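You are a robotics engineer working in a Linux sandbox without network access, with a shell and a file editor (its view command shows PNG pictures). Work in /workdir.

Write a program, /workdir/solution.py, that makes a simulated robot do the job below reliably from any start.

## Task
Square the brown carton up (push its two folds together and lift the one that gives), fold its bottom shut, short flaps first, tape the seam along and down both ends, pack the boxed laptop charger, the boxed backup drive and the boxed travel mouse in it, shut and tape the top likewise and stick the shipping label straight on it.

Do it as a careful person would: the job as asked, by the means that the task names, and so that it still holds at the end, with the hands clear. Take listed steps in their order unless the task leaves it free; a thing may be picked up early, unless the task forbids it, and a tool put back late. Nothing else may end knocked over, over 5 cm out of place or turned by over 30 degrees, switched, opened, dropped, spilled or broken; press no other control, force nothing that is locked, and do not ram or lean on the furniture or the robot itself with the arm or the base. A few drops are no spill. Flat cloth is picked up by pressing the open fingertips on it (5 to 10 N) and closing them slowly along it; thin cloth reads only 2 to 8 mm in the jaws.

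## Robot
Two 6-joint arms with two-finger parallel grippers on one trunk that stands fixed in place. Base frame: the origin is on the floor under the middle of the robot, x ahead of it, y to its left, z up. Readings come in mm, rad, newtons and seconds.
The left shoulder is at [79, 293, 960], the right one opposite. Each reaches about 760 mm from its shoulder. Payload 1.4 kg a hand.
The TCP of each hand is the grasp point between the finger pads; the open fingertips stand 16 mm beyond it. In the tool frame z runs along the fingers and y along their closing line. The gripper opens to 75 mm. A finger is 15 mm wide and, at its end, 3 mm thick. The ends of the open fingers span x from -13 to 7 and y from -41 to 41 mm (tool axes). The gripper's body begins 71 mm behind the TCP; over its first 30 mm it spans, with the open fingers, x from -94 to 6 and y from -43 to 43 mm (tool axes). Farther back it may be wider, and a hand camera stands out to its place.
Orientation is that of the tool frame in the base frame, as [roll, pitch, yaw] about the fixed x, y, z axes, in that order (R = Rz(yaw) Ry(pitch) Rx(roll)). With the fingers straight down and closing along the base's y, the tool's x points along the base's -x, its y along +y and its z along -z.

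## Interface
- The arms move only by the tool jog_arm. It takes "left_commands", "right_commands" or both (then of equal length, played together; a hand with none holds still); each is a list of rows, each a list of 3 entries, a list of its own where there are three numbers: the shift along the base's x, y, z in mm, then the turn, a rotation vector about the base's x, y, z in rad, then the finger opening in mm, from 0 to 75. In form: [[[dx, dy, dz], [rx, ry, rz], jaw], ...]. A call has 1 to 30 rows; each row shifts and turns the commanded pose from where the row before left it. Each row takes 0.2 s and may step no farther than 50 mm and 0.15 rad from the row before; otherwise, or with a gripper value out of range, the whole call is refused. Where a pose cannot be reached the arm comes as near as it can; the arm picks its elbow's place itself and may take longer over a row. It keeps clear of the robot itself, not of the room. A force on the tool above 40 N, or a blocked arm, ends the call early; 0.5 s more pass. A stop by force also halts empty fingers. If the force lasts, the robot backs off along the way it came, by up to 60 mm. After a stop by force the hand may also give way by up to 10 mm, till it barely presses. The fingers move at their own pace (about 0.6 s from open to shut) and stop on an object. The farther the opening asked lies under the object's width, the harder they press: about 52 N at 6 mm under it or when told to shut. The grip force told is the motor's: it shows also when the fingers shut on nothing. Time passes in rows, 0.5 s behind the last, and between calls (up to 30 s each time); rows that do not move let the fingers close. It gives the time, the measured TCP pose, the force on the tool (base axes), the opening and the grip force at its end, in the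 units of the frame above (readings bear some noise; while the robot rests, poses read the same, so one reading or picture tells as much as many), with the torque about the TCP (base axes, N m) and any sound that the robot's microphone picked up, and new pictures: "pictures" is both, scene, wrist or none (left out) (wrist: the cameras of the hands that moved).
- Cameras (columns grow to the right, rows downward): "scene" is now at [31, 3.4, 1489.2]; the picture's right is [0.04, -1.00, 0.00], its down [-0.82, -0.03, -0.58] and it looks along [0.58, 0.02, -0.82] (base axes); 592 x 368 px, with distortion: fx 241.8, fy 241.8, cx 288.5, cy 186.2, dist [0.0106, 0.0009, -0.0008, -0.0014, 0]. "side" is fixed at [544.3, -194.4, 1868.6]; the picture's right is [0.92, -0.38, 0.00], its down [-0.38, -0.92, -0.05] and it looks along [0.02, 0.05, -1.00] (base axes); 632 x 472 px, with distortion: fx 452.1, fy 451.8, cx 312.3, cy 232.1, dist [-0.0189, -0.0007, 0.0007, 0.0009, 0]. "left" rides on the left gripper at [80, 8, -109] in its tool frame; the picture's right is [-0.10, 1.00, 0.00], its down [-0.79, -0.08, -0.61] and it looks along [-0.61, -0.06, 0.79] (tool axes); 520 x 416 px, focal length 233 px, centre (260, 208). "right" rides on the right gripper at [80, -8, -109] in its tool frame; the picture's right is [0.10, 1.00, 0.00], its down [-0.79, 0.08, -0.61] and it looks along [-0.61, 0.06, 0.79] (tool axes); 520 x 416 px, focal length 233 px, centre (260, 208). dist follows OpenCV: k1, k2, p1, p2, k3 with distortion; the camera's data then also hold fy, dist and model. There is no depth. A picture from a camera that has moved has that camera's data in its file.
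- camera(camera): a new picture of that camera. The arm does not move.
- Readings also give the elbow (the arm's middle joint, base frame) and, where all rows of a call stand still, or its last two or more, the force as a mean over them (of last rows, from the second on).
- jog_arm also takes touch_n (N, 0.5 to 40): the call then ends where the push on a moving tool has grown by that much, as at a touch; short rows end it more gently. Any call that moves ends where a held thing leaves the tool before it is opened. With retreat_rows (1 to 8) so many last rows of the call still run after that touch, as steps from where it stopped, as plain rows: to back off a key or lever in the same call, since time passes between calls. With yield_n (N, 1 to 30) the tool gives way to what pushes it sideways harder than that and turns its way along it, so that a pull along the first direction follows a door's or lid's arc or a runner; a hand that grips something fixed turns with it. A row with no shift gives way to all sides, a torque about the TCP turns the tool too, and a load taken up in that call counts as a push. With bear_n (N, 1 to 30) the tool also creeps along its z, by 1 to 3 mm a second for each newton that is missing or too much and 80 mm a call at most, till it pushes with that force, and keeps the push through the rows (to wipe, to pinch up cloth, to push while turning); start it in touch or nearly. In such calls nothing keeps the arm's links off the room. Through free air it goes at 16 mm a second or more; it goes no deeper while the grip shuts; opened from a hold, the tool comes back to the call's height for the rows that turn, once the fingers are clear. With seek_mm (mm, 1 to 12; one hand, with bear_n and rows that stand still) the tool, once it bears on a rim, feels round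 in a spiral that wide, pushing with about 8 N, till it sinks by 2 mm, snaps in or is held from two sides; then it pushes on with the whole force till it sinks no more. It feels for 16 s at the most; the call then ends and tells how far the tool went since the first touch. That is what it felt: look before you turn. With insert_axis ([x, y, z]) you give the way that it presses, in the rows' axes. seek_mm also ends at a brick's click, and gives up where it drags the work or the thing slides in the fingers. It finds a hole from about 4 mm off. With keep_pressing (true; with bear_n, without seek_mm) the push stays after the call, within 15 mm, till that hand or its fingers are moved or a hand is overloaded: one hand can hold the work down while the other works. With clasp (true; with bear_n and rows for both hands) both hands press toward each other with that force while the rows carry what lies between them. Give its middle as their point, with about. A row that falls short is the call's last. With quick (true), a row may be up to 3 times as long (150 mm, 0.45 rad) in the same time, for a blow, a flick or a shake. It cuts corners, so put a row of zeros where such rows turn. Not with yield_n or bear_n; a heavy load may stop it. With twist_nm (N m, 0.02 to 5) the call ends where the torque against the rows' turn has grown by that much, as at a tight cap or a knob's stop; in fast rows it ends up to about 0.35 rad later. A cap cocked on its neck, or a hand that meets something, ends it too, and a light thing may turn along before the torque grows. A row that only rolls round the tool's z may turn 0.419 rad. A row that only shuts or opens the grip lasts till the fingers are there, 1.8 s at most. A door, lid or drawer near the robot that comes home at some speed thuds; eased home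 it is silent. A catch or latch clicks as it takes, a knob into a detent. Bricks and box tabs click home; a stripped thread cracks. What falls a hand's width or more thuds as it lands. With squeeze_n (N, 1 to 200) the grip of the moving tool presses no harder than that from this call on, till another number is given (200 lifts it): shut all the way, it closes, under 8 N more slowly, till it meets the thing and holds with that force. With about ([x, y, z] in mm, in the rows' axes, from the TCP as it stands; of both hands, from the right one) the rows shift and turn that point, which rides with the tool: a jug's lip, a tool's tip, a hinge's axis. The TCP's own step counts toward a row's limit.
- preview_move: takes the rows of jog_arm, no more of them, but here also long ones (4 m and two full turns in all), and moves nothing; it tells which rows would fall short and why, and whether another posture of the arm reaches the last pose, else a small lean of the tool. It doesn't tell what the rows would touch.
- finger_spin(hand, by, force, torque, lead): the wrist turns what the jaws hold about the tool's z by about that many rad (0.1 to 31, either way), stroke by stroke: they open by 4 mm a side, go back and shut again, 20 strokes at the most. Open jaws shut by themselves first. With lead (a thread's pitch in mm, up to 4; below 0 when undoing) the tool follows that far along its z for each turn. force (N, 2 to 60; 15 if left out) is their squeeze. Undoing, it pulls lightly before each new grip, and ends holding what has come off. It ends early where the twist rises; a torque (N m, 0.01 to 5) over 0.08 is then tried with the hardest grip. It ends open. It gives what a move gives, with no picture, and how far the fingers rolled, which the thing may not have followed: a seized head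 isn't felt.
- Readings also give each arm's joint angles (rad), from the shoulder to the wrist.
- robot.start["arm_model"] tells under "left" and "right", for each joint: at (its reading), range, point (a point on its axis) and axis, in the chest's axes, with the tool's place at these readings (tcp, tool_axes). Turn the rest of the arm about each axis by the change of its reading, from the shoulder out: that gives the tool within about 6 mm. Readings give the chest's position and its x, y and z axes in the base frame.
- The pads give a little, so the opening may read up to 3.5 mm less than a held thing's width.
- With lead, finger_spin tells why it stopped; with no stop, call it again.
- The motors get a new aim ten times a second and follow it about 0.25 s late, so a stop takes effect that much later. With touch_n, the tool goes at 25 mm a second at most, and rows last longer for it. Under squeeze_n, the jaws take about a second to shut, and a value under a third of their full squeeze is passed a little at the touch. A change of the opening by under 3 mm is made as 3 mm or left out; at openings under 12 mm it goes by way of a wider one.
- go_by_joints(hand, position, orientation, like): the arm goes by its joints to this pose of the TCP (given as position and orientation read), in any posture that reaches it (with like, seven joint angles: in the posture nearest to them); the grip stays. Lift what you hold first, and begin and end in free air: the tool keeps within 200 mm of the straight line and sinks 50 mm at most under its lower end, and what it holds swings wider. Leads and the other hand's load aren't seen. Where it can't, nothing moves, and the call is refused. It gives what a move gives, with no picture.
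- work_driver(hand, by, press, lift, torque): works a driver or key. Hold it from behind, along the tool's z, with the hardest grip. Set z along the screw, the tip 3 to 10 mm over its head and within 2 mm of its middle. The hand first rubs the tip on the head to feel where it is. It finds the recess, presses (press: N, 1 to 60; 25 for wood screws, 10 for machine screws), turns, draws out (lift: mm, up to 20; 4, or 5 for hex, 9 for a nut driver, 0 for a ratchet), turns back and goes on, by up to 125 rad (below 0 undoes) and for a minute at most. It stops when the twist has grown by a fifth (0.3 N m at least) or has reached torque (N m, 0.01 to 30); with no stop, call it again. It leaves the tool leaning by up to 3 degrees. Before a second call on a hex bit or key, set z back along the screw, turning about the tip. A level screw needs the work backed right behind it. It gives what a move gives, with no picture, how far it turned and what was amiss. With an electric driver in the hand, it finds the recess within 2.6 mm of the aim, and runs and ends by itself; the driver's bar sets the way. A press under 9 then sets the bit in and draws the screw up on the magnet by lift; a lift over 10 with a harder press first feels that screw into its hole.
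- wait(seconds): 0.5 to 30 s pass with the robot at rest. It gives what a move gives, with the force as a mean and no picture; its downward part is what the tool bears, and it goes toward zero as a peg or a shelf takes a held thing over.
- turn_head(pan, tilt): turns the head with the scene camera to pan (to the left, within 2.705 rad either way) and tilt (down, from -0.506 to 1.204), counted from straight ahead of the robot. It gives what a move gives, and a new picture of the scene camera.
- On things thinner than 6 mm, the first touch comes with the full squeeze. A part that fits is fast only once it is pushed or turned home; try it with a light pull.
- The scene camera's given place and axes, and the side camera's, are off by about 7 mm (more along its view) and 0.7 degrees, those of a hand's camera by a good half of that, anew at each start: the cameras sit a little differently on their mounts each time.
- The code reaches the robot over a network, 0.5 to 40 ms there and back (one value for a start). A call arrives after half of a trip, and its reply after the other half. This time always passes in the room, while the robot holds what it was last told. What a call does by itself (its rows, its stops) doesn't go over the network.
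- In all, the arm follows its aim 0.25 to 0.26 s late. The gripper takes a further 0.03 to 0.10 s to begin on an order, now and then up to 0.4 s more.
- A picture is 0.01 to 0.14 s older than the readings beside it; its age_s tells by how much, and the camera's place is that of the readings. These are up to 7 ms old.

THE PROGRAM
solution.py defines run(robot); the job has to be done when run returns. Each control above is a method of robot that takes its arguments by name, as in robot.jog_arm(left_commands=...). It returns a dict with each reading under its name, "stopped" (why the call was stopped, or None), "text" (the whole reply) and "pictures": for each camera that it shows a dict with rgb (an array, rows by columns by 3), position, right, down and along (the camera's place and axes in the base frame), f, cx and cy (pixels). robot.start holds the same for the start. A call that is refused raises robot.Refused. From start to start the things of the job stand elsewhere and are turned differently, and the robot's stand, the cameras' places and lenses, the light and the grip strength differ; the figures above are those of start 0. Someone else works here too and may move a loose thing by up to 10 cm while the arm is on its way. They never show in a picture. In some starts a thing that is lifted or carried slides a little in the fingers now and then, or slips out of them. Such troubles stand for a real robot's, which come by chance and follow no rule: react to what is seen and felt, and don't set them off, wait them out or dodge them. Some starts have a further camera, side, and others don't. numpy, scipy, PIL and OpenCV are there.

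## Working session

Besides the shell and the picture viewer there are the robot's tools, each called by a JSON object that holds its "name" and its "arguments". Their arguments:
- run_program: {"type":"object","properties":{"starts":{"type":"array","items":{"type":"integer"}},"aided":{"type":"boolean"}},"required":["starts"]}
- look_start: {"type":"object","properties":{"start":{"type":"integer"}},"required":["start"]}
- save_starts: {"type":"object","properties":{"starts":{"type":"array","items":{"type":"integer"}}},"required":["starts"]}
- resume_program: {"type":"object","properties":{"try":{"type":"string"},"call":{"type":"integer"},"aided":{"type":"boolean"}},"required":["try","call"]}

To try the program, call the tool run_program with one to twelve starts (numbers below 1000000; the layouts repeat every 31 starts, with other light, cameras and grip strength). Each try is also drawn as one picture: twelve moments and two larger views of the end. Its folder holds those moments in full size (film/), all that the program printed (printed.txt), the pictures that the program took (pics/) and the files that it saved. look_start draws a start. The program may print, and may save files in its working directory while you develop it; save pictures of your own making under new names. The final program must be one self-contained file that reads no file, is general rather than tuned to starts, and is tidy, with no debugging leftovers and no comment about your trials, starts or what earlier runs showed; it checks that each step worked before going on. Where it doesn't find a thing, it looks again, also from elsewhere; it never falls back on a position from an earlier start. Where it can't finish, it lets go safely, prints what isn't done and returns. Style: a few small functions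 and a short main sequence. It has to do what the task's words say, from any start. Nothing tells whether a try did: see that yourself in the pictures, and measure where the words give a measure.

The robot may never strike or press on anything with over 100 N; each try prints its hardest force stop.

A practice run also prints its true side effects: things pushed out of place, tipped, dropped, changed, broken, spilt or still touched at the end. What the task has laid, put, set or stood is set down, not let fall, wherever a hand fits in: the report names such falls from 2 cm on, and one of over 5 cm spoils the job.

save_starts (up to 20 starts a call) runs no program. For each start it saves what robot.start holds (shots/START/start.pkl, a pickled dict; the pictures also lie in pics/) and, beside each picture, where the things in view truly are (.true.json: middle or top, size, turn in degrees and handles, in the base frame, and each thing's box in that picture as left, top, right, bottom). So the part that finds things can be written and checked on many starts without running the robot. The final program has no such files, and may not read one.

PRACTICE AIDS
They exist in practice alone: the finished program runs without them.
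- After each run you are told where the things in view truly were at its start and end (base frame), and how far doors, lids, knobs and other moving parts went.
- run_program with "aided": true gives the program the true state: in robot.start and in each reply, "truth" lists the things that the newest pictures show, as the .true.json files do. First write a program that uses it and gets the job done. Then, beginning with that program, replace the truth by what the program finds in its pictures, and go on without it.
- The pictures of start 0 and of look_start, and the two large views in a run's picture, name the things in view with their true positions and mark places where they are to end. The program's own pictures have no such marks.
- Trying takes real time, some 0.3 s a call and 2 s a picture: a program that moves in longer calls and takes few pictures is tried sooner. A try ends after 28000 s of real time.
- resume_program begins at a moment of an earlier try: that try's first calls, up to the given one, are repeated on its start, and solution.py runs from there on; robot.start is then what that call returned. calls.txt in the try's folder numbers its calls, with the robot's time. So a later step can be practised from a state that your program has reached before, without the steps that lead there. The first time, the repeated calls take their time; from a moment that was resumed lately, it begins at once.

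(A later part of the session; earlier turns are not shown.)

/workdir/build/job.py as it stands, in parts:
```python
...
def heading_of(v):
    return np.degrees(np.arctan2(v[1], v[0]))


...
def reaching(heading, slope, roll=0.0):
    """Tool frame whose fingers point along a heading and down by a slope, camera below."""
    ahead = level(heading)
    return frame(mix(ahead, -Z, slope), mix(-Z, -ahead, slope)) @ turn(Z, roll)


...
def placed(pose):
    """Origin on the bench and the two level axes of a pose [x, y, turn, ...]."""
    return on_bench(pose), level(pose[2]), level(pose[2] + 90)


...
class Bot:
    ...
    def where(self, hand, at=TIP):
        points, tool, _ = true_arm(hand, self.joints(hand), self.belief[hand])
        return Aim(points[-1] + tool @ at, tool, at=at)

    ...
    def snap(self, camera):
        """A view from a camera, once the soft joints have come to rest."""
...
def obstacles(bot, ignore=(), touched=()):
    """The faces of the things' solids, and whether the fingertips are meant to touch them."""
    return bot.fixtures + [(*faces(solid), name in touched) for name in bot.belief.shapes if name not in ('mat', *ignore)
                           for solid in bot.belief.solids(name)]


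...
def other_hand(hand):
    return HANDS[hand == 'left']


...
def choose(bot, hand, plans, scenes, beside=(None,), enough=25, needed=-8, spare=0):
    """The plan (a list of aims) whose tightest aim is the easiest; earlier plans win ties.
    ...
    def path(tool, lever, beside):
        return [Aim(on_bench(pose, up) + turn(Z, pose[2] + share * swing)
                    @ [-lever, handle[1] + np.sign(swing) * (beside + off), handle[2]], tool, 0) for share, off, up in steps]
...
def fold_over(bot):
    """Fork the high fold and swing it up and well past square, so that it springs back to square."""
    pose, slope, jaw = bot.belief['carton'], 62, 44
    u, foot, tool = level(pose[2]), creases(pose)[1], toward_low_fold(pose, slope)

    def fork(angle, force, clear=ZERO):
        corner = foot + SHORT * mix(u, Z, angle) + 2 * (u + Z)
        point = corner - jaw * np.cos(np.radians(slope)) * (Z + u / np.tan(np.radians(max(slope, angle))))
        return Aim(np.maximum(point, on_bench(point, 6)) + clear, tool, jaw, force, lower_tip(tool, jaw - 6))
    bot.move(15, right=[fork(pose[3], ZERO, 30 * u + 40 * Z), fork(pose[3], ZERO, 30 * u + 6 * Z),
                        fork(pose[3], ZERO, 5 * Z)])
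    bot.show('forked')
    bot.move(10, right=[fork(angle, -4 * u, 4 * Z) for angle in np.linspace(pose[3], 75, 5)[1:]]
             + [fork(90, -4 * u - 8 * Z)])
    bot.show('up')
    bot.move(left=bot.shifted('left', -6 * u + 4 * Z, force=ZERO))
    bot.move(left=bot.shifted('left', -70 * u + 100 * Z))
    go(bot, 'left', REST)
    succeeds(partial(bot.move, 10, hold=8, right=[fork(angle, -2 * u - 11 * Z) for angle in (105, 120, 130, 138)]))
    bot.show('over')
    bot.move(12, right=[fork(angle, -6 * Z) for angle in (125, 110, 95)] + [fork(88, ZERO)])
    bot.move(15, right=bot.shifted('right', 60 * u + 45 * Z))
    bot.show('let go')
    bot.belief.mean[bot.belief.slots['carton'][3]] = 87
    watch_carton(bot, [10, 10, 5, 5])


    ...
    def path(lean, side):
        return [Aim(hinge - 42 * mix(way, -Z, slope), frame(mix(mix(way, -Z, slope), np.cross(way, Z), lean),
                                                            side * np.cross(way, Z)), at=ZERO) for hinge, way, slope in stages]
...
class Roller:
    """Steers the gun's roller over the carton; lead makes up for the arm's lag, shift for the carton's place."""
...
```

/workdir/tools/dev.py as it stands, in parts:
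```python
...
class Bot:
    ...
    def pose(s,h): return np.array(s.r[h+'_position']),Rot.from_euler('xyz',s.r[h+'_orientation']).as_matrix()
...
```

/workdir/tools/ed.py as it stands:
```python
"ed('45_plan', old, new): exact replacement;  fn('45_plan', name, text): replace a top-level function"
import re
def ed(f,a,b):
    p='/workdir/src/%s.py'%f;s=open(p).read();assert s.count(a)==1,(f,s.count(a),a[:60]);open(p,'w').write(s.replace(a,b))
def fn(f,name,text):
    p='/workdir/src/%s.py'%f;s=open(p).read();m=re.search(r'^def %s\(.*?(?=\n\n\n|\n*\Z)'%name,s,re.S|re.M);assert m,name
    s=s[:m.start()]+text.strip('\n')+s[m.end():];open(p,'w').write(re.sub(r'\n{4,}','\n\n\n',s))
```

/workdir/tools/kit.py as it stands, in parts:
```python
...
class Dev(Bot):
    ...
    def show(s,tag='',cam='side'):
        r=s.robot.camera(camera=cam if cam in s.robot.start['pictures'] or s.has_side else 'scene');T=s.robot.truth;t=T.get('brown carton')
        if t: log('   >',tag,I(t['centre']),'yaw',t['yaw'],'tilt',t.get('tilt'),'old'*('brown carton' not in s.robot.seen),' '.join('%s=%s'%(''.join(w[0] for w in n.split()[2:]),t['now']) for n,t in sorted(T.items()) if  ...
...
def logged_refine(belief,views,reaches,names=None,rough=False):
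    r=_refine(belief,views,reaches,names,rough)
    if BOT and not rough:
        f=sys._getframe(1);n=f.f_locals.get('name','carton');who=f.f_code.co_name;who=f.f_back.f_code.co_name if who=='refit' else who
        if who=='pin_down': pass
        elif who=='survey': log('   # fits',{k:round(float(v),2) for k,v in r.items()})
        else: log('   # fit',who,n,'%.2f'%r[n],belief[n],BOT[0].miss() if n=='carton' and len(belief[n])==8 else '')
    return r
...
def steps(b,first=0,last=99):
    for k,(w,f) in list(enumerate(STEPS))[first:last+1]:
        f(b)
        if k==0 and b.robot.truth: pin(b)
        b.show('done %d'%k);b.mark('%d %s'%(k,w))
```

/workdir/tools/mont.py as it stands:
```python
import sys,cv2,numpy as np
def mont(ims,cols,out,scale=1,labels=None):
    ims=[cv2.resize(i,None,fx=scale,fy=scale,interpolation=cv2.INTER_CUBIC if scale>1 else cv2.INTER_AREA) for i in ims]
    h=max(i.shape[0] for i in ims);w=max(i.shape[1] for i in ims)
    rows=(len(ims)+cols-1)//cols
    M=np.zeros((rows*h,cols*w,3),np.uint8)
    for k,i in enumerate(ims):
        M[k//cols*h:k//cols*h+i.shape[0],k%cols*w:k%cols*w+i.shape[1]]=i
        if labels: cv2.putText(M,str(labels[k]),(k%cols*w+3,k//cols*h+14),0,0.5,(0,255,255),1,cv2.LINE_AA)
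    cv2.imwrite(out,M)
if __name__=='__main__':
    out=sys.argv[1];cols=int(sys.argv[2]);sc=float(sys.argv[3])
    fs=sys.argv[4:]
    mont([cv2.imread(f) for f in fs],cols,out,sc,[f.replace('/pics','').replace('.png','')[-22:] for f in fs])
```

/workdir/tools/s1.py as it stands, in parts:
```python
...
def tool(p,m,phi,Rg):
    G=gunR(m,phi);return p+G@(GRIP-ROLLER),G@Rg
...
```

```bash
cd /workdir; sed -n '/MARK 9/,/MARK 10/p' runs/155_start76/log.txt | grep -E "miss \[|heard|fit" | cut -c1-110 | tail -42; ls runs/155_start76/pics/*.png | xargs -n1 basename | awk -F_ '$1>770 && $1<880' | tr '\n' ' '; ls runs/155_start76/film
```

```text
   # -85 13 miss [-4  4  0] [-2  5  0] [ 0  0 -3] [-2  1  4]
   # -75 13 miss [-7  3  0] [1 2 0] [ 0  0 -2] [-2  1  3]
   # -65 13 miss [-6  2 -1] [5 1 0] [ 0  0 -2] [-2  1  4]
   # -55 13 miss [-5  1  0] [ 9 -1  0] [ 0  0 -3] [-2  0  4]
   # -45 13 miss [-3  1  2] [12 -1  0] [ 0  0 -3] [-1  1  3]
   # -35 13 miss [ 2 -1 -1] [14 -2  0] [ 0  0 -1] [-2  2  2]
   # -35 13 miss [ 4 -1  0] [12 -1  0] [ 0  0 -2] [ 1 -1 -3]
   # heard ['rip', 'rip', 'rip', 'rip', 'rip']
   # -30 13 miss [5 0 0] [10 -1  0] [ 0  0 -2] [-1  0  0]
   # -30 13 miss [ 4 -2  0] [ 7 -1  0] [ 0  0 -2] [0 0 4]
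   # -20 13 miss [-1  1  0] [4 0 0] [ 0  0 -2] [-1  1  2]
   # -10 13 miss [-2  0  0] [5 0 0] [ 0  0 -2] [-2  1  2]
   # 0 13 miss [-3  0  1] [6 0 0] [ 0  0 -2] [-1  1  3]
   # 10 13 miss [ 8 -2  0] [ 8 -1  0] [ 0  0 -2] [-1  1  3]
   # 20 13 miss [ 8 -2  0] [3 0 0] [ 0  0 -2] [-1  1  4]
   # 30 13 miss [3 1 0] [-2  2  0] [ 0  0 -1] [0 2 3]
   # 40 13 miss [-3  1  0] [-4  1  0] [ 0  0 -1] [-1  2  2]
   # 50 13 miss [-1  0 -1] [-2  1  0] [ 0  0 -1] [0 1 3]
   # 60 13 miss [-2  0  1] [-1  0  0] [ 0  0 -2] [0 0 3]
   # 70 13 miss [ 0 -2 -1] [0 0 0] [ 0  0 -1] [1 0 2]
   # 80 13 miss [-1 -3 -2] [0 1 0] [ 0  0 -2] [-1 -1  2]
   # 90 13 miss [-4 -3 -2] [1 3 0] [ 0  0 -3] [-1 -1  2]
   # heard ['rip', 'rip', 'rip', 'rip', 'rip']
   # 100 13 miss [-1 -3 -1] [3 5 0] [ 0  0 -5] [-1 -2  2]
   # 100 13 miss [-1 -2  0] [4 6 0] [ 0  0 -5] [-1 -1 -1]
   # 104 17 miss [3 6 0] [4 7 0] [ 0  0 -5] [-2 -2 -5]
   # 118.5 14 miss [0 4 1] [3 4 0] [ 0  0 -5] [-1 -1 -5]
   # 118.5 14 miss [0 2 1] [ 2  2 -1] [ 0  0 -5] [ 0  0 -4]
   # 125.5 -4 miss [1 1 2] [ 2  0 -1] [ 0  0 -5] [ 0 -1 -3]
   # 120.5 -10.0 miss [ 1 -1  0] [ 0  0 -2] [ 0  0 -5] [ 5  0 -3]
   # 120.5 -10.0 miss [-1  0 -1] [ 0  0 -2] [ 1  0 -5] [ 5 -1 -5]
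   # 120.5 -19.25 miss [-1  0  2] [ 0  0 -2] [ 0  0 -5] [ 7 -1 -2]
   # 120.5 -28.5 miss [0 2 1] [ 0  0 -3] [-1  0 -5] [ 7  1 -3]
   # 120.5 -37.75 miss [-1  0  0] [ 0 -1 -4] [ 0  0 -5] [ 7  0 -2]
   ~ heard: snap, rip
   # 120.5 -47.0 miss [ 1  0 -1] [ 0 -1 -4] [-1  0 -5] [ 6  0 -2]
   # 120.5 -47.0 miss [ 2  0 -2] [ 0 -1 -3] [-1  0 -5] [ 3 -1 -4]
   # heard ['rip', 'rip', 'rip', 'snap', 'rip']
   ~ heard: snap, rip
   ~ heard: snap, rip
   ~ heard: snap, thud
   # fit watch_carton carton 0.34 [ 453.9 -123.5  133.6    0.1   83.1   82.7   90.8   89.8] ERR along 1.4 acro
781_scene.png 782_left.png 783_right.png 845_scene.png 849_left.png 850_right.png 851_side.png 856_scene.png 857_left.png 863_scene.png 864_left.png 867_left.png 871_side.png 874_scene.png 875_left.png 876_right.png 00_0s.png
01_92s.png
02_218s.png
03_439s.png
04_611s.png
05_793s.png
06_966s.png
07_1027s.png
08_1079s.png
09_1261s.png
10_1338s.png
11_1458s.png
```

```bash
cd /workdir; python3 tools/mont.py /tmp/o.png 3 1.05 runs/155_start76/film/09_1261s.png runs/155_start76/pics/{849_left,850_right,851_side,845_scene}.png runs/155_start76/film/11_1458s.png; grep -h -B3 -A3 "heard: snap" runs/155_start7[1-4]/log.txt | grep -E "snap|cut" | cut -c1-100 | head -30
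```

```text
cut:1975 636 r [390 -85 862] e [5 1 5] [ 1 -1 -1] F [-4  6 -4] g22 
cut:1975 637 r [391 -87 862] e [ 6 -1  5] [ 0 -1 -1] F [-4  6 -5] g22 
   ~ heard: snap
cut:1975 638 r [391 -86 863] e [ 6 -1  6] [ 0 -1 -1] F [-6  6 -5] g22 
cut:1977 640 r [366 -67 857] e [ 0 -4  1] [-1  0  0] F [ 0 -2 -4] g22 
   ~ heard: snap, rip
   # heard ['rip', 'rip', 'rip', 'snap', 'rip']
   ~ heard: snap, rip, snap, rip
cut:1975 1320 r [389 -77 788] e [2 0 6] [ 0 -1 -1] F [-5  6 -5] g22 
cut:1977 1322 r [364 -54 781] e [-3  0 -2] [0 1 0] F [ 0 -1 -2] g22 
   ~ heard: snap
cut:1975 622 r [388 -86 860] e [3 2 2] [ 1 -1 -1] F [-4  7 -5] g22 
cut:1975 623 r [391 -89 862] e [ 6 -1  4] [ 0 -1 -1] F [-4  6 -5] g22 
   ~ heard: snap
cut:1975 624 r [390 -87 863] e [5 0 5] [ 0 -1  0] F [-3  7 -6] g22 
cut:1977 626 r [366 -66 855] e [ 0 -2 -3] [-1  1  1] F [ 0 -1 -5] g22 
   # heard ['rip', 'rip', 'rip', 'snap', 'rip']
   ~ heard: snap, rip, snap, rip
cut:1975 1305 r [392 -78 791] e [3 0 7] [ 0 -1  0] F [-4  6 -4] g22 
cut:1977 1307 r [366 -55 782] e [-3  1 -1] [0 1 0] F [ 0 -2 -3] g22 
   ~ heard: snap
cut:1975 656 r [389 -78 860] e [1 0 5] [ 0 -1 -1] F [-5  6 -5] g22 
cut:1975 657 r [390 -79 860] e [ 2 -1  5] [ 0 -1 -1] F [-4  5 -5] g22 
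   ~ heard: snap
cut:1975 658 r [391 -78 861] e [3 0 6] [ 0 -2  0] F [-7  6 -3] g22 
cut:1977 660 r [365 -56 852] e [-4 -2 -3] [0 1 0] F [ 0 -2 -4] g22 
   # heard ['rip', 'rip', 'rip', 'snap', 'rip']
   ~ heard: snap, rip, snap, rip
cut:1975 1368 r [387 -75 789] e [3 2 6] [ 1 -1 -1] F [-5  7 -4] g22 
cut:1977 1370 r [361 -57 782] e [-2 -2 -1] [0 1 0] F [ 0 -1 -3] g22 
```

View /tmp/o.png

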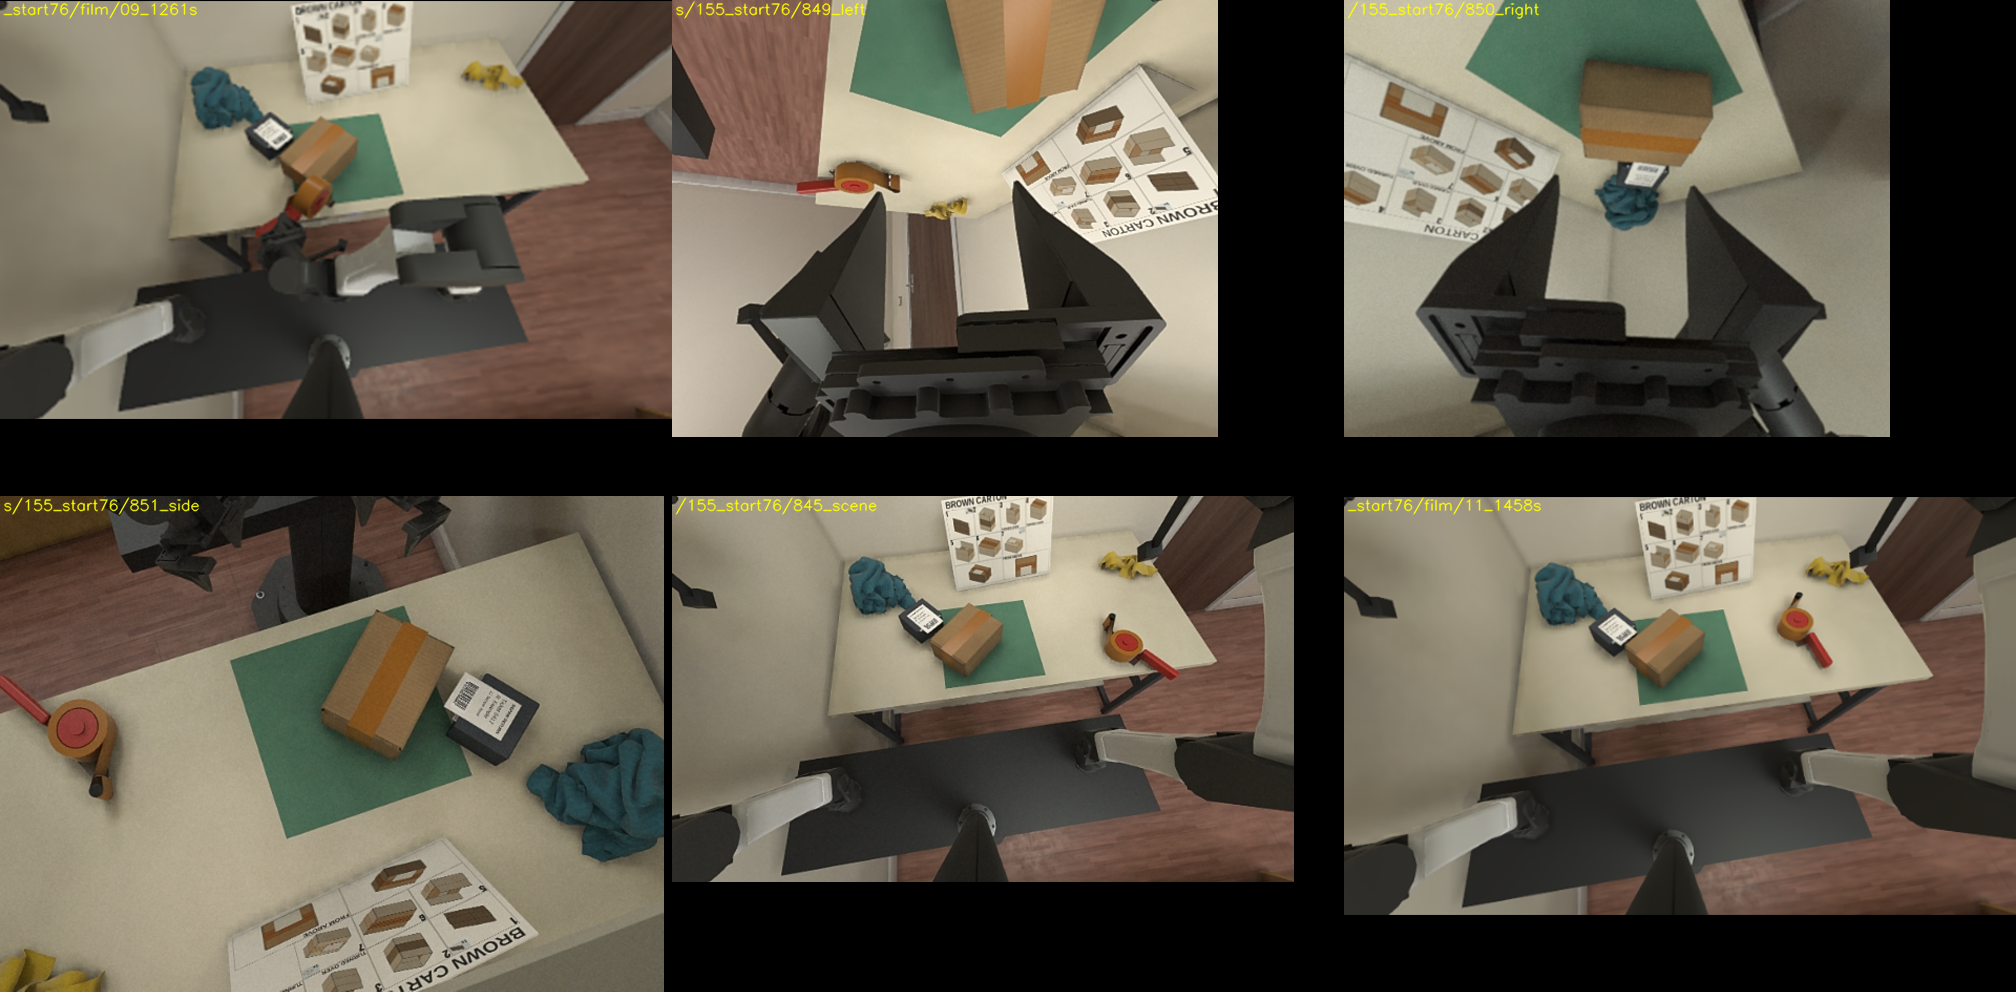

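```bash
cd /workdir; for r in runs/155_start{69,71,72,73,74,76} runs/148_*; do echo $r $(grep -E "^(bear_down|hold_besi|withdraw)" $r/log.txt | grep " l " | tail -5 | sed -E 's/^[a-z_]+:[0-9]+ [0-9]+ l //; s/\] \[[^]]*\] F/] F/; s/ +/ /g; s/\[ /[/g; s/ g[0-9]+ ?/|/' | tr -d '\n'); done 2>/dev/null | cut -c1-230
```

```text
runs/155_start69 [476 -84 839] e [1 1 2] F [0 0 1]|[476 -85 838] e [1 1 2] F [0 0 12]|[473 -83 833] e [-2 3 -4] F [1 -3 24]|[472 -82 845] e [-3 3 -7] F [1 0 0]|[471 -45 901] e [4 -1 0] F [2 -1 -1]|
runs/155_start71 [486 -98 842] e [-1 2 5] F [-1 0 1]|[487 -95 833] e [0 5 -4] F [1 -1 7]|[484 -94 829] e [-3 6 -7] F [-1 0 25]|[486 -96 847] e [-1 4 -5] F [0 0 -2]|[491 -50 892] e [5 2 -2] F [2 -2 0]|
runs/155_start72 [477 -87 837] e [2 0 0] F [0 0 1]|[476 -86 831] e [1 1 -6] F [2 -1 11]|[473 -85 825] e [-2 2 -12] F [-1 0 25]|[474 -87 843] e [-1 -1 -8] F [1 0 -2]|[479 -40 889] e [4 -1 -5] F [1 0 -2]|
runs/155_start73 [488 -102 838] e [4 -1 1] F [-1 1 1]|[488 -100 833] e [4 1 -3] F [-2 2 11]|[485 -99 830] e [0 2 -6] F [2 -2 26]|[486 -101 844] e [1 0 -8] F [0 0 -1]|[487 -55 890] e [4 -1 -4] F [2 0 -1]|
runs/155_start74 [468 -93 838] e [-1 -1 2] F [0 0 1]|[467 -94 831] e [-3 -2 -6] F [1 0 10]|[465 -91 829] e [-4 0 -7] F [0 -1 23]|[466 -91 844] e [-3 0 -7] F [0 -1 -1]|[473 -47 887] e [-3 -2 -7] F [1 0 -1]|
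runs/155_start76 [475 -77 841] e [1 5 4] F [0 -1 1]|[472 -75 834] e [-2 6 -3] F [-1 0 8]|[469 -74 830] e [-5 7 -6] F [1 0 25]|[473 -74 843] e [-1 7 -9] F [2 -2 -4]|[486 -33 888] e [8 6 -14] F [1 0 -5]|
runs/148_start55 [373 -125 904] e [1 -2 -1] F [1 -2 0]|[430 -82 870] e [-1 1 -5] F [1 0 -1]|[403 -59 882] e [3 2 0] F [-1 0 0]|[380 -129 873] e [1 1 -2] F [0 0 -1]|[359 -99 882] e [0 -2 0] F [0 1 -1]|
runs/148_start56 [375 -99 951] e [-2 -1 -3] F [0 1 -1]|[447 -137 906] e [0 0 -3] F [0 0 26]|[451 -138 913] e [5 -2 4] F [0 1 12]|[453 -143 932] e [6 -6 8] F [-1 0 1]|[420 -106 974] e [2 -1 -1] F [1 -2 -2]|
runs/148_start60 [378 -130 945] e [-1 0 -3] F [0 0 -1]|[358 -101 955] e [-1 -3 1] F [0 0 -1]|[425 -133 905] e [-3 1 -4] F [2 0 27]|[428 -135 916] e [1 -1 -9] F [-1 1 5]|[399 -103 963] e [-5 5 -19] F [3 -2 1]|
runs/148_start62 [371 -123 906] e [1 -3 1] F [2 -1 0]|[432 -80 869] e [1 3 -6] F [0 0 0]|[402 -59 883] e [2 0 1] F [0 0 -1]|[379 -128 871] e [0 3 -4] F [0 0 -1]|[356 -99 884] e [-3 -1 2] F [0 0 -1]|
runs/148_start63 [489 -98 834] e [1 3 -2] F [0 0 1]|[490 -99 833] e [1 2 -3] F [-2 2 12]|[487 -98 827] e [-2 4 -10] F [0 0 26]|[489 -99 841] e [0 2 -10] F [0 0 -1]|[490 -52 884] e [3 2 -10] F [0 0 0]|
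runs/148_start64 [380 -111 900] e [3 -3 -1] F [0 -1 -1]|[433 -80 869] e [2 4 -5] F [0 0 -1]|[403 -58 880] e [2 2 -2] F [0 0 -1]|[382 -128 869] e [3 2 -6] F [0 0 0]|[360 -100 881] e [1 -3 0] F [0 -1 -2]|
runs/148_start65 [486 -102 838] e [0 2 1] F [-2 1 1]|[487 -99 832] e [1 4 -5] F [-2 2 8]|[482 -101 828] e [-3 2 -8] F [-1 0 25]|[487 -103 845] e [1 0 -6] F [1 0 -1]|[489 -57 892] e [4 -1 -2] F [2 -1 -1]|
runs/148_start66 [483 -102 837] e [-3 1 1] F [0 1 1]|[484 -100 833] e [-1 2 -4] F [-2 1 9]|[482 -100 828] e [-4 3 -8] F [0 0 26]|[486 -101 846] e [1 2 -5] F [0 0 0]|[484 -53 893] e [1 1 -1] F [2 -2 0]|
runs/148_start67 [371 -119 976] e [-1 -3 2] F [1 -2 0]|[431 -81 945] e [0 3 -2] F [0 0 -1]|[403 -59 955] e [2 1 1] F [0 0 -2]|[379 -128 942] e [0 2 -6] F [0 0 -1]|[359 -100 954] e [0 -2 0] F [0 -1 -1]|
runs/148_start84 [317 -68 940] e [-1 3 -7] F [1 -1 0]|[298 -41 957] e [0 -2 3] F [-1 1 -2]|[371 -71 907] e [-1 6 -2] F [1 2 29]|[372 -75 922] e [0 1 -2] F [-1 1 2]|[350 -48 976] e [2 2 -5] F [0 0 0]|
```

```bash
cd /workdir; grep MARK runs/155_start76/log.txt | tail -4; python3 - <<'EOF'
import sys; sys.path.insert(0,'tools')
from ed import *
ed('62_square','''for angle in np.linspace(pose[3], 75, 5)[1:]]
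             + [fork(90, -4 * u - 8 * Z)])''','''for angle in np.linspace(pose[3], 75, 5)[1:]]
             + [fork(88, -4 * u - 8 * Z), fork(97, -4 * u - 15 * Z)])''')
EOF
tools/sol <<'EOF'
old=job.withdraw;oldto=job.Roller.to;oldcut=job.Roller.cut
def withdraw(bot,hand,jaw=None):
    b.show('before withdraw');b.show('','left');old(bot,hand,jaw);b.show('after withdraw');b.show('','scene');b.show('','left')
def to(s,along,height,*a,**k):
    oldto(s,along,height,*a,**k)
    if along>120 and height<-25: b.show('wall %s'%height,'scene')
job.withdraw=withdraw;job.Roller.to=to
steps(b,10,10)
o,u,v=placed(b.belief['carton'])
for h,sg in(('left',1),('right',-1)):
    p=o+sg*110*u+50*Z;go(b,h,REST)
    plans=([Aim(p-tool@[10,0,110],tool,75)] for sl in (30,40,50) for off in (0,20,-20,40,-40,60,-60,80,-80) for roll in(0,90,-90,180) for tool in [reaching(heading_of(-sg*u)+off,sl,roll)])
    go(b,h,choose(b,h,plans,[obstacles(b)],[b.where(other_hand(h))],enough=10)[0]);b.snap(h);go(b,h,REST)
EOF
```

```text
MARK 9 fold the long top flaps call 711 t 1153.9
MARK 10 tape the top call 810 t 1302.4
MARK 11 stick the label on call 897 t 1426.9
MARK 12 put the tape gun back call 917 t 1458.1
```

{"name": "resume_program", "arguments": {"try": "155_start76", "call": 711, "aided": true}}

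```text
start 76: the program ran to its end; ended at 1169 s after 10 calls; force stops 0; side effects: carton back top is still touched; carton front top is still touched; ct gun is still touched; picture: runs/157_start76/film.png
truly, at the start (base frame, mm): brown carton middle [484.0, -190.0, 742.0], turned -74.0 degrees; boxed laptop charger middle [393.0, 28.0, 757.0], turned 89.0 degrees; brown carton inside top [446.0, -200.0, 818.0], turned -74.0 degrees; boxed backup drive middle [477.0, 105.0, 752.0], turned -92.0 degrees; boxed travel mouse middle [433.0, 233.0, 758.0], turned -145.0 degrees; shipping label middle [626.0, 91.0, 815.0], turned -52.0 degrees; brown carton left bottom flap middle [399.0, -182.0, 748.0], turned to 0.0 degrees (shut 90.0, open 0.0); brown carton front bottom flap middle [404.0, -212.0, 742.0], turned to 0.0 degrees (shut 90.0, open 0.0); brown carton left wall middle [476.0, -161.0, 748.0], turned to 2.0 degrees (shut 90.0, open 0.0); brown carton back bottom flap middle [444.0, -357.0, 751.0], turned to 0.0 degrees (shut 90.0, open 0.0); brown carton left top flap middle [553.0, -139.0, 748.0], turned to 0.0 degrees (shut 90.0, open 0.0); brown carton front top flap middle [565.0, -167.0, 742.0], turned to 0.0 degrees (shut 90.0, open 0.0); brown carton back wall middle [525.0, -334.0, 751.0], turned to 178.0 degrees (shut 90.0, open 0.0); brown carton back top flap middle [606.0, -311.0, 751.0], turned to 0.0 degrees (shut 90.0, open 0.0); label feeder middle [647.0, 107.0, 777.0], turned -52.0 degrees
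truly, at the end (base frame, mm): brown carton middle [528.0, -106.0, 787.0], turned -46.0 degrees; boxed laptop charger middle [449.0, -190.0, 764.0], turned -46.0 degrees; brown carton inside top [473.0, -159.0, 748.0], turned -46.0 degrees; boxed backup drive middle [500.0, -139.0, 759.0], turned -47.0 degrees; boxed travel mouse middle [500.0, -136.0, 789.0], turned 134.0 degrees; shipping label middle [626.0, 91.0, 815.0], turned -52.0 degrees; brown carton left top flap middle [425.0, -109.0, 829.0], turned to 90.0 degrees (shut 90.0, open 0.0); brown carton left wall middle [399.0, -82.0, 787.0], turned to 89.9 degrees (shut 90.0, open 0.0); brown carton front top flap middle [501.0, -132.0, 833.0], turned to 90.3 degrees (shut 90.0, open 0.0); brown carton back top flap middle [445.0, -186.0, 833.0], turned to 90.3 degrees (shut 90.0, open 0.0); red tape gun middle [402.0, -630.0, 769.0], turned 32.0 degrees; brown carton left bottom flap middle [425.0, -109.0, 745.0], turned to 89.7 degrees (shut 90.0, open 0.0); brown carton back wall middle [417.0, -212.0, 787.0], turned to 90.1 degrees (shut 90.0, open 0.0); brown carton front bottom flap middle [501.0, -132.0, 742.0], turned to 90.0 degrees (shut 90.0, open 0.0); brown carton back bottom flap middle [445.0, -186.0, 742.0], turned to 90.0 degrees (shut 90.0, open 0.0); brown carton right top flap middle [520.0, -209.0, 829.0], turned to 90.0 degrees (shut 90.0, open 0.0)
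truly, parts that move: brown carton left bottom flap turns from 90 (shut) to 0 (open) degrees: 0 at the start, 0 to 92.4 on the way, 89.7 at the end; brown carton front bottom flap turns from 90 (shut) to 0 (open) degrees: 0 at the start, -7.5 to 90.3 on the way, 90 at the end; brown carton left wall turns from 90 (shut) to 0 (open) degrees: 2 at the start, 2 to 135 on the way, 89.9 at the end; brown carton back bottom flap turns from 90 (shut) to 0 (open) degrees: 0 at the start, -24.6 to 90.3 on the way, 90 at the end; brown carton left top flap turns from 90 (shut) to 0 (open) degrees: 0 at the start, 0 to 90.1 on the way, 90 at the end; brown carton front top flap turns from 90 (shut) to 0 (open) degrees: 0 at the start, -25.2 to 90.3 on the way, 90.3 at the end; brown carton back wall turns from 90 (shut) to 0 (open) degrees: 178 at the start, 45 to 178 on the way, 90.1 at the end; brown carton back top flap turns from 90 (shut) to 0 (open) degrees: 0 at the start, -8.3 to 90.3 on the way, 90.3 at the end
```

```bash
cd /workdir; tail -5 runs/157_start76/log.txt | cut -c1-250
```

```text
grip_gun:1225 1164 r [ 349 -686  813] e [-2  0  4] [-1  1  1] F [0 0 1] g60 
grip_gun:1226 1166 r [ 350 -687  769] e [-1 -1  0] [0 0 1] F [-2  2  0] g60 
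grip_gun:1227 1168 r [ 350 -685  769] e [-1  0  0] [0 0 0] F [ 0 -2  3] g22 
FAILED KeyError('carton') [('steps', 147), ('tape_seam', 2123), ('tape_once', 2109), ('persist', 1187), ('bring_gun', 2062), ('check_seat', 1931)]
   >  [ 528 -106  787] yaw -46.0 tilt 90  bbf=90.0 btf=90.3 fbf=90.0 ftf=90.3 lbf=89.7 ltf=90.0 lw=89.9 rtf=90.0 
```

```bash
cd /workdir; sed -i "s/if who=='pin_down': pass/if who in('pin_down','check_seat'): pass/" tools/kit.py
```

```text
(no output)
```

{"name": "resume_program", "arguments": {"try": "155_start76", "call": 711, "aided": true}}

```text
start 76: the program ran to its end; ended at 1336 s after 126 calls; force stops 0; side effects: none; picture: runs/158_start76/film.png
truly, at the start (base frame, mm): brown carton middle [484.0, -190.0, 742.0], turned -74.0 degrees; boxed laptop charger middle [393.0, 28.0, 757.0], turned 89.0 degrees; brown carton inside top [446.0, -200.0, 818.0], turned -74.0 degrees; boxed backup drive middle [477.0, 105.0, 752.0], turned -92.0 degrees; boxed travel mouse middle [433.0, 233.0, 758.0], turned -145.0 degrees; shipping label middle [626.0, 91.0, 815.0], turned -52.0 degrees; brown carton left bottom flap middle [399.0, -182.0, 748.0], turned to 0.0 degrees (shut 90.0, open 0.0); brown carton front bottom flap middle [404.0, -212.0, 742.0], turned to 0.0 degrees (shut 90.0, open 0.0); brown carton left wall middle [476.0, -161.0, 748.0], turned to 2.0 degrees (shut 90.0, open 0.0); brown carton back bottom flap middle [444.0, -357.0, 751.0], turned to 0.0 degrees (shut 90.0, open 0.0); brown carton left top flap middle [553.0, -139.0, 748.0], turned to 0.0 degrees (shut 90.0, open 0.0); brown carton front top flap middle [565.0, -167.0, 742.0], turned to 0.0 degrees (shut 90.0, open 0.0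); brown carton back wall middle [525.0, -334.0, 751.0], turned to 178.0 degrees (shut 90.0, open 0.0); brown carton back top flap middle [606.0, -311.0, 751.0], turned to 0.0 degrees (shut 90.0, open 0.0); label feeder middle [647.0, 107.0, 777.0], turned -52.0 degrees
truly, at the end (base frame, mm): brown carton middle [528.0, -106.0, 787.0], turned -46.0 degrees; shipping label middle [626.0, 91.0, 815.0], turned -52.0 degrees
truly, parts that move: brown carton left bottom flap turns from 90 (shut) to 0 (open) degrees: 0 at the start, 0 to 89.7 on the way, 89.7 at the end; brown carton front bottom flap turns from 90 (shut) to 0 (open) degrees: 0 at the start, 0 to 90 on the way, 90 at the end; brown carton left wall turns from 90 (shut) to 0 (open) degrees: 2 at the start, 2 to 89.9 on the way, 89.9 at the end; brown carton back bottom flap turns from 90 (shut) to 0 (open) degrees: 0 at the start, 0 to 90 on the way, 90 at the end; brown carton left top flap turns from 90 (shut) to 0 (open) degrees: 0 at the start, 0 to 90 on the way, 89.9 at the end; brown carton front top flap turns from 90 (shut) to 0 (open) degrees: 0 at the start, 0 to 90.3 on the way, 90.3 at the end; brown carton back wall turns from 90 (shut) to 0 (open) degrees: 178 at the start, 90.1 to 178 on the way, 90.1 at the end; brown carton back top flap turns from 90 (shut) to 0 (open) degrees: 0 at the start, 0 to 90.3 on the way, 90.2 at the end
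```

```bash
cd /workdir; grep -E "seat|snap|thud|withdraw|bear_down|hold_besi|cut:|fit|> " runs/158_start76/log.txt | cut -c1-130; ls runs/158_start76/pics/*.png | xargs -n1 basename | tail -16 | tr '\n' ' '; python3 tools/mont.py /tmp/o.png 2 1.7 $(ls runs/158_start76/pics/*.png | tail -2)
```

```text
   # fit confirm gun 0.80 [ 426.7 -606.6   32.2] 
   # seat 0.31 [ 0.6 -0. ] 0
   # seat 0.5 [0.1 0.5] 91
bear_down:2034 1183 l [ 426 -122  832] e [-13   6  -5] [1 3 0] F [ 0  0 30] g43 
bear_down:2034 1196 l [ 432 -123  840] e [-8  5  4] [1 2 0] F [-4  5 20] g43 
   # fit glance carton 0.52 [ 469.9 -162.4  133.6    0.6   90.4   90.1   90.7   90.3] ERR along 0.4 across -3.5 yaw -0.1
   # seat 0.23 [ 1.4 -2.9] 90
   > before withdraw [ 528 -106  787] yaw -46.0 tilt 90  btf=90.3 ftf=90.3 ltf=90.0 lw=89.9 rtf=90.0 
   >  [ 528 -106  787] yaw -46.0 tilt 90  btf=90.3 ftf=90.3 ltf=90.0 lw=89.9 rtf=90.0 
withdraw:1696 1214 l [ 438 -126  850] e [-1  2 -1] [0 1 0] F [-1  0 -2] g43 
withdraw:1697 1215 l [ 417 -103  908] e [ 1 -1  0] [-1  0  0] F [ 1 -2  0] g43 
   > after withdraw [ 528 -106  787] yaw -46.0 tilt 90  btf=90.3 ftf=90.3 ltf=90.0 lw=89.9 rtf=90.0 
   >  [ 528 -106  787] yaw -46.0 tilt 90  btf=90.3 ftf=90.3 ltf=90.0 lw=89.9 rtf=90.0 
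   >  [ 528 -106  787] yaw -46.0 tilt 90  btf=90.3 ftf=90.3 ltf=90.0 lw=89.9 rtf=90.0 
hold_besi:2028 1219 l [476 -77 850] e [2 4 4] [ 1 -1  0] F [-1 -1  1] g0 
hold_besi:2029 1220 l [477 -78 841] e [3 4 4] [ 1 -1  0] F [0 0 1] g0 
bear_down:2034 1221 l [473 -75 832] e [-1  6 -4] [2 1 1] F [0 0 9] g0 
bear_down:2034 1245 l [470 -74 831] e [-4  7 -6] [2 2 1] F [ 3 -2 24] g0 
   > wall -28.5 [ 528 -106  787] yaw -46.0 tilt 90  btf=90.3 ftf=90.3 ltf=90.0 lw=89.9 rtf=90.0 
   > wall -37.75 [ 528 -106  787] yaw -46.0 tilt 90  btf=90.3 ftf=90.3 ltf=90.0 lw=89.9 rtf=90.0 
   ~ heard: snap, rip
   > wall -47.0 [ 528 -106  787] yaw -46.0 tilt 90  btf=90.3 ftf=90.3 ltf=90.0 lw=89.9 rtf=90.0 
   > wall -47.0 [ 528 -106  787] yaw -46.0 tilt 90  btf=90.3 ftf=90.3 ltf=90.0 lw=89.9 rtf=90.0 
   # heard ['rip', 'rip', 'rip', 'snap', 'rip']
   ~ heard: snap, rip
cut:2010 1254 r [390 -75 790] e [4 1 8] [ 1 -1  0] F [-4  5 -5] g22 
cut:2012 1255 r [364 -56 780] e [-1 -2 -2] [0 1 1] F [ 0 -1 -4] g22 
   > before withdraw [ 528 -106  787] yaw -46.0 tilt 90  btf=90.2 ftf=90.3 ltf=90.0 lw=89.9 rtf=90.0 
   >  [ 528 -106  787] yaw -46.0 tilt 90  btf=90.2 fbf=90.0 ftf=90.3 ltf=90.0 lw=89.9 rtf=90.0 
withdraw:1696 1257 l [477 -77 849] e [ 3  5 -2] [1 0 1] F [-1  0  0] g0 
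withdraw:1697 1259 l [483 -37 898] e [ 4  3 -4] [1 0 1] F [ 0 -1 -1] g0 
   > after withdraw [ 528 -106  787] yaw -46.0 tilt 90  btf=90.2 fbf=90.0 ftf=90.3 ltf=89.9 lw=89.9 rtf=89.9 
   >  [ 528 -106  787] yaw -46.0 tilt 90  btf=90.2 fbf=90.0 ftf=90.3 ltf=89.9 lw=89.9 rtf=89.9 
   >  [ 528 -106  787] yaw -46.0 tilt 90  btf=90.2 ftf=90.3 ltf=89.9 lw=89.9 rtf=89.9 
   ~ heard: snap
   # fit watch_carton carton 0.72 [ 470.7 -162.2  133.7    0.5   80.7   80.    91.    89.6] ERR along 0.0 across -2.8 yaw 0.0
   > done 10 [ 528 -106  787] yaw -46.0 tilt 90  btf=90.2 ftf=90.3 ltf=89.9 lw=89.9 rtf=89.9 
823_left.png 852_scene.png 854_scene.png 856_scene.png 858_scene.png 861_side.png 862_left.png 865_side.png 866_scene.png 867_left.png 881_scene.png 885_left.png 886_right.png 887_side.png 892_left.png 897_right.png 
```

View /tmp/o.png

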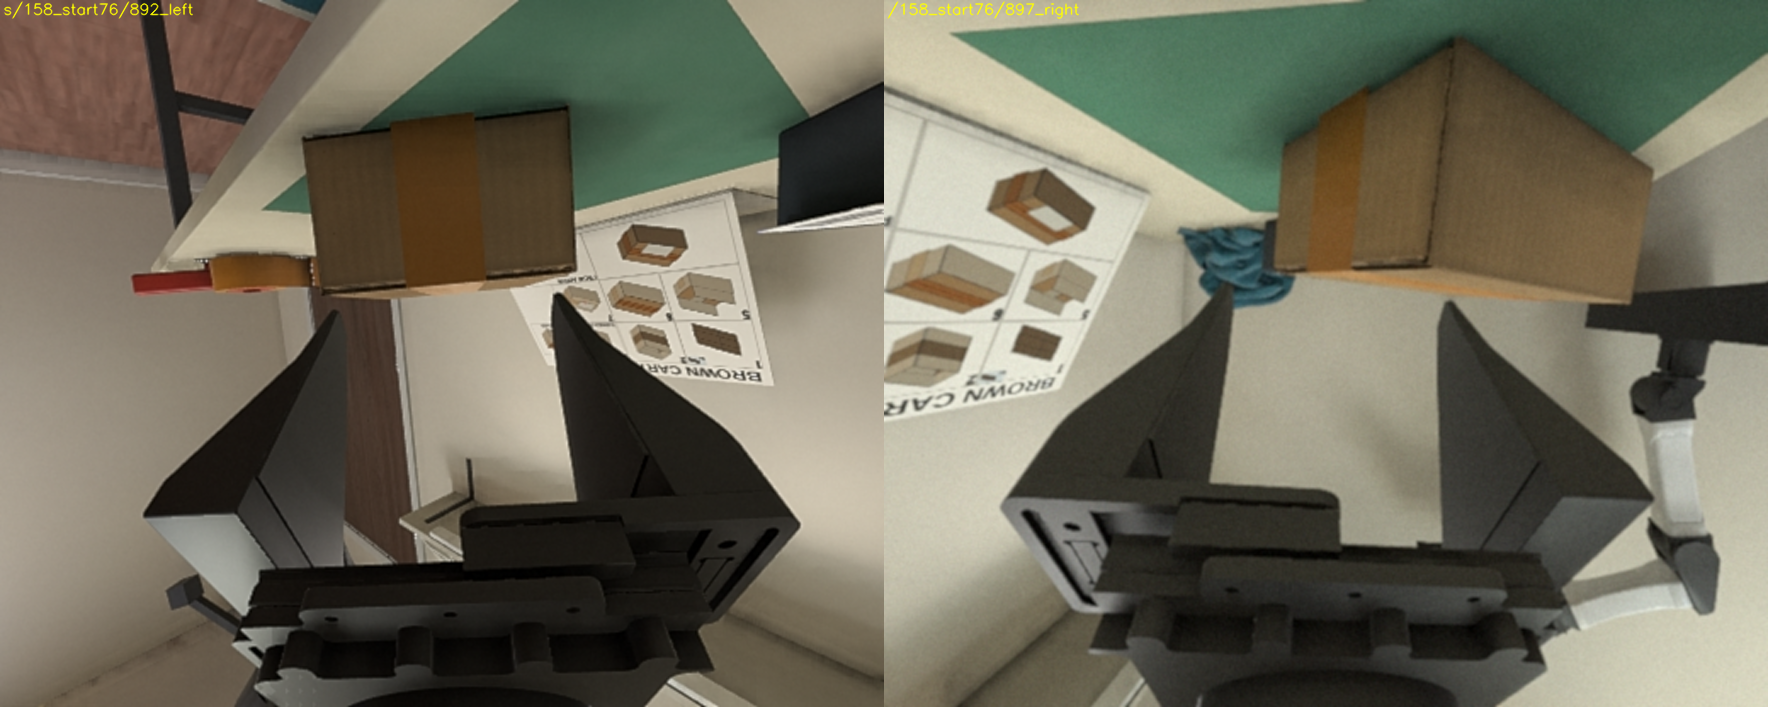

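```bash
cd /workdir; tools/sol <<'EOF'
oldlay=job.Roller.lay
def lay(s,places,out,rips,ease_off=True):
    if places[0][0]<-110: places=[(-END_WALL,h) for h in np.linspace(-25,-13,3)];rips=0
    if places[0][0]>110: places=[(END_WALL,h) for h in np.arange(-10,-63,-4)]
    oldlay(s,places,out,rips,ease_off)
job.Roller.lay=lay
steps(b,10,10)
EOF
grep -h -E "snap" runs/14[0-9]*/log.txt runs/15[0-4]*/log.txt | sort | uniq -c
```

```text
      9    # heard ['rip', 'rip', 'rip', 'snap', 'rip']
      1    # heard ['rip', 'snap', 'rip', 'snap', 'rip', 'rip', 'rip']
      1    ~ heard: rip, snap, rip
     25    ~ heard: snap
     16    ~ heard: snap, rip
      5    ~ heard: snap, rip, snap, rip
      1    ~ heard: snap, thud
```

{"name": "resume_program", "arguments": {"try": "155_start76", "call": 711, "aided": true}}

```text
start 76: the program ran to its end; ended at 1308 s after 106 calls; force stops 0; side effects: none; picture: runs/159_start76/film.png
truly, at the start (base frame, mm): brown carton middle [484.0, -190.0, 742.0], turned -74.0 degrees; boxed laptop charger middle [393.0, 28.0, 757.0], turned 89.0 degrees; brown carton inside top [446.0, -200.0, 818.0], turned -74.0 degrees; boxed backup drive middle [477.0, 105.0, 752.0], turned -92.0 degrees; boxed travel mouse middle [433.0, 233.0, 758.0], turned -145.0 degrees; shipping label middle [626.0, 91.0, 815.0], turned -52.0 degrees; brown carton left bottom flap middle [399.0, -182.0, 748.0], turned to 0.0 degrees (shut 90.0, open 0.0); brown carton front bottom flap middle [404.0, -212.0, 742.0], turned to 0.0 degrees (shut 90.0, open 0.0); brown carton left wall middle [476.0, -161.0, 748.0], turned to 2.0 degrees (shut 90.0, open 0.0); brown carton back bottom flap middle [444.0, -357.0, 751.0],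 turned to 0.0 degrees (shut 90.0, open 0.0); brown carton left top flap middle [553.0, -139.0, 748.0], turned to 0.0 degrees (shut 90.0, open 0.0); brown carton front top flap middle [565.0, -167.0, 742.0], turned to 0.0 degrees (shut 90.0, open 0.0); brown carton back wall middle [525.0, -334.0, 751.0], turned to 178.0 degrees (shut 90.0, open 0.0); brown carton back top flap middle [606.0, -311.0, 751.0], turned to 0.0 degrees (shut 90.0, open 0.0); label feeder middle [647.0, 107.0, 777.0], turned -52.0 degrees
truly, at the end (base frame, mm): brown carton middle [528.0, -106.0, 787.0], turned -46.0 degrees; shipping label middle [626.0, 91.0, 815.0], turned -52.0 degrees; brown carton left top flap middle [425.0, -109.0, 829.0], turned to 89.9 degrees (shut 90.0, open 0.0); brown carton back top flap middle [445.0, -186.0, 833.0], turned to 90.2 degrees (shut 90.0, open 0.0); brown carton front top flap middle [501.0, -132.0, 833.0], turned to 90.2 degrees (shut 90.0, open 0.0); brown carton left wall middle [399.0, -82.0, 787.0], turned to 89.9 degrees (shut 90.0, open 0.0); brown carton back wall middle [417.0, -212.0, 787.0], turned to 90.1 degrees (shut 90.0, open 0.0); brown carton right top flap middle [520.0, -209.0, 829.0], turned to 89.9 degrees (shut 90.0, open 0.0); brown carton right wall middle [547.0, -236.0, 787.0], turned to 89.9 degrees (shut 90.0, open 0.0); label feeder middle [647.0, 107.0, 777.0], turned -52.0 degrees
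truly, parts that move: brown carton left bottom flap turns from 90 (shut) to 0 (open) degrees: 0 at the start, 0 to 0 on the way, 0 at the end; brown carton front bottom flap turns from 90 (shut) to 0 (open) degrees: 0 at the start, 0 to 0 on the way, 0 at the end; brown carton left wall turns from 90 (shut) to 0 (open) degrees: 2 at the start, 2 to 89.9 on the way, 89.9 at the end; brown carton back bottom flap turns from 90 (shut) to 0 (open) degrees: 0 at the start, 0 to 0 on the way, 0 at the end; brown carton left top flap turns from 90 (shut) to 0 (open) degrees: 0 at the start, 0 to 90 on the way, 89.9 at the end; brown carton front top flap turns from 90 (shut) to 0 (open) degrees: 0 at the start, 0 to 90.3 on the way, 90.2 at the end; brown carton back wall turns from 90 (shut) to 0 (open) degrees: 178 at the start, 90.1 to 178 on the way, 90.1 at the end; brown carton back top flap turns from 90 (shut) to 0 (open) degrees: 0 at the start, 0 to 90.3 on the way, 90.2 at the end
```

```bash
cd /workdir; grep -E "seat|snap|thud|cut:|# -?120.5|heard" runs/159_start76/log.txt | cut -c1-110; grep -l "'rip', 'snap', 'rip', 'snap'" runs/*/log.txt;  grep -l "rip, snap, rip$" runs/1[45]*/log.txt | tail -3
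```

```text
   # seat 0.28 [ 0.6 -0.1] 0
   # seat 0.47 [0.  0.6] 91
   # -120.5 -25.0 miss [-1  1 -1] [0 2 5] [0 0 0] [-3  0 -4]
   # -120.5 -25.0 miss [3 0 1] [0 2 5] [0 0 0] [-5  1 -5]
   # -120.5 -19.0 miss [ 1  0 -1] [0 2 5] [1 0 0] [-7 -1 -6]
   # -120.5 -13.0 miss [0 2 2] [0 2 5] [2 0 0] [-6 -1 -6]
   # -120.5 -13.0 miss [-2  1  3] [0 1 4] [2 0 0] [-2  1 -6]
   # heard ['rip', 'rip']
   # seat 0.28 [ 0.  -0.8] 90
   # heard ['rip', 'rip', 'rip', 'rip', 'rip']
   # heard ['rip', 'rip', 'rip', 'rip', 'rip', 'rip']
   # 120.5 -10 miss [1 2 1] [ 0  0 -2] [ 0  0 -4] [ 5  0 -4]
   # 120.5 -10 miss [-1  1 -1] [ 0 -1 -3] [ 1  0 -4] [ 6  0 -3]
   # 120.5 -14 miss [-1  0  1] [ 0 -1 -3] [ 0  0 -4] [ 7  1 -3]
   # 120.5 -18 miss [0 0 0] [ 0 -1 -3] [ 0  0 -4] [ 6  0 -3]
   # 120.5 -22 miss [0 1 0] [ 0 -1 -3] [ 0  0 -4] [ 6  1 -2]
   # 120.5 -26 miss [ 0  0 -1] [ 0 -1 -3] [ 0  0 -4] [ 7  0 -3]
   # 120.5 -30 miss [0 1 0] [ 0 -2 -3] [ 0  0 -4] [ 7  0 -2]
   # 120.5 -34 miss [0 0 1] [ 0 -2 -3] [ 0  0 -4] [ 7  0 -2]
   # 120.5 -38 miss [ 0  0 -1] [ 0 -2 -3] [ 0  0 -4] [ 8  0 -2]
   # 120.5 -42 miss [ 0  0 -1] [ 0 -2 -3] [-1  0 -4] [ 6  0 -2]
   ~ heard: snap, rip
   # 120.5 -46 miss [1 0 0] [ 0 -2 -2] [ 0  0 -4] [ 7 -1 -2]
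   # 120.5 -50 miss [ 0 -1 -1] [ 0 -2 -2] [ 0  0 -4] [ 5  0 -2]
   # 120.5 -54 miss [ 0 -1  0] [ 0 -1 -1] [ 1  0 -4] [ 6 -2 -3]
   # 120.5 -58 miss [ 0 -1  0] [ 0  0 -1] [ 1  0 -4] [ 7 -1 -2]
   # 120.5 -62 miss [0 0 1] [ 0  0 -1] [ 0  0 -4] [ 8 -1 -2]
   # 120.5 -62 miss [ 1  0 -2] [ 0  0 -1] [ 1  0 -4] [ 3 -1 -3]
   # heard ['rip', 'rip', 'rip', 'snap', 'rip', 'rip']
   ~ heard: rip, snap, rip
cut:2010 1256 r [391 -73 792] e [5 2 7] [ 1 -1  0] F [-4  6 -5] g22 
cut:2012 1258 r [365 -53 784] e [-1  0 -1] [0 1 1] F [-1 -1 -3] g22 
   ~ heard: snap
runs/148_start66/log.txt
runs/155_start73/log.txt
runs/155_start74/log.txt
runs/159_start76/log.txt
```

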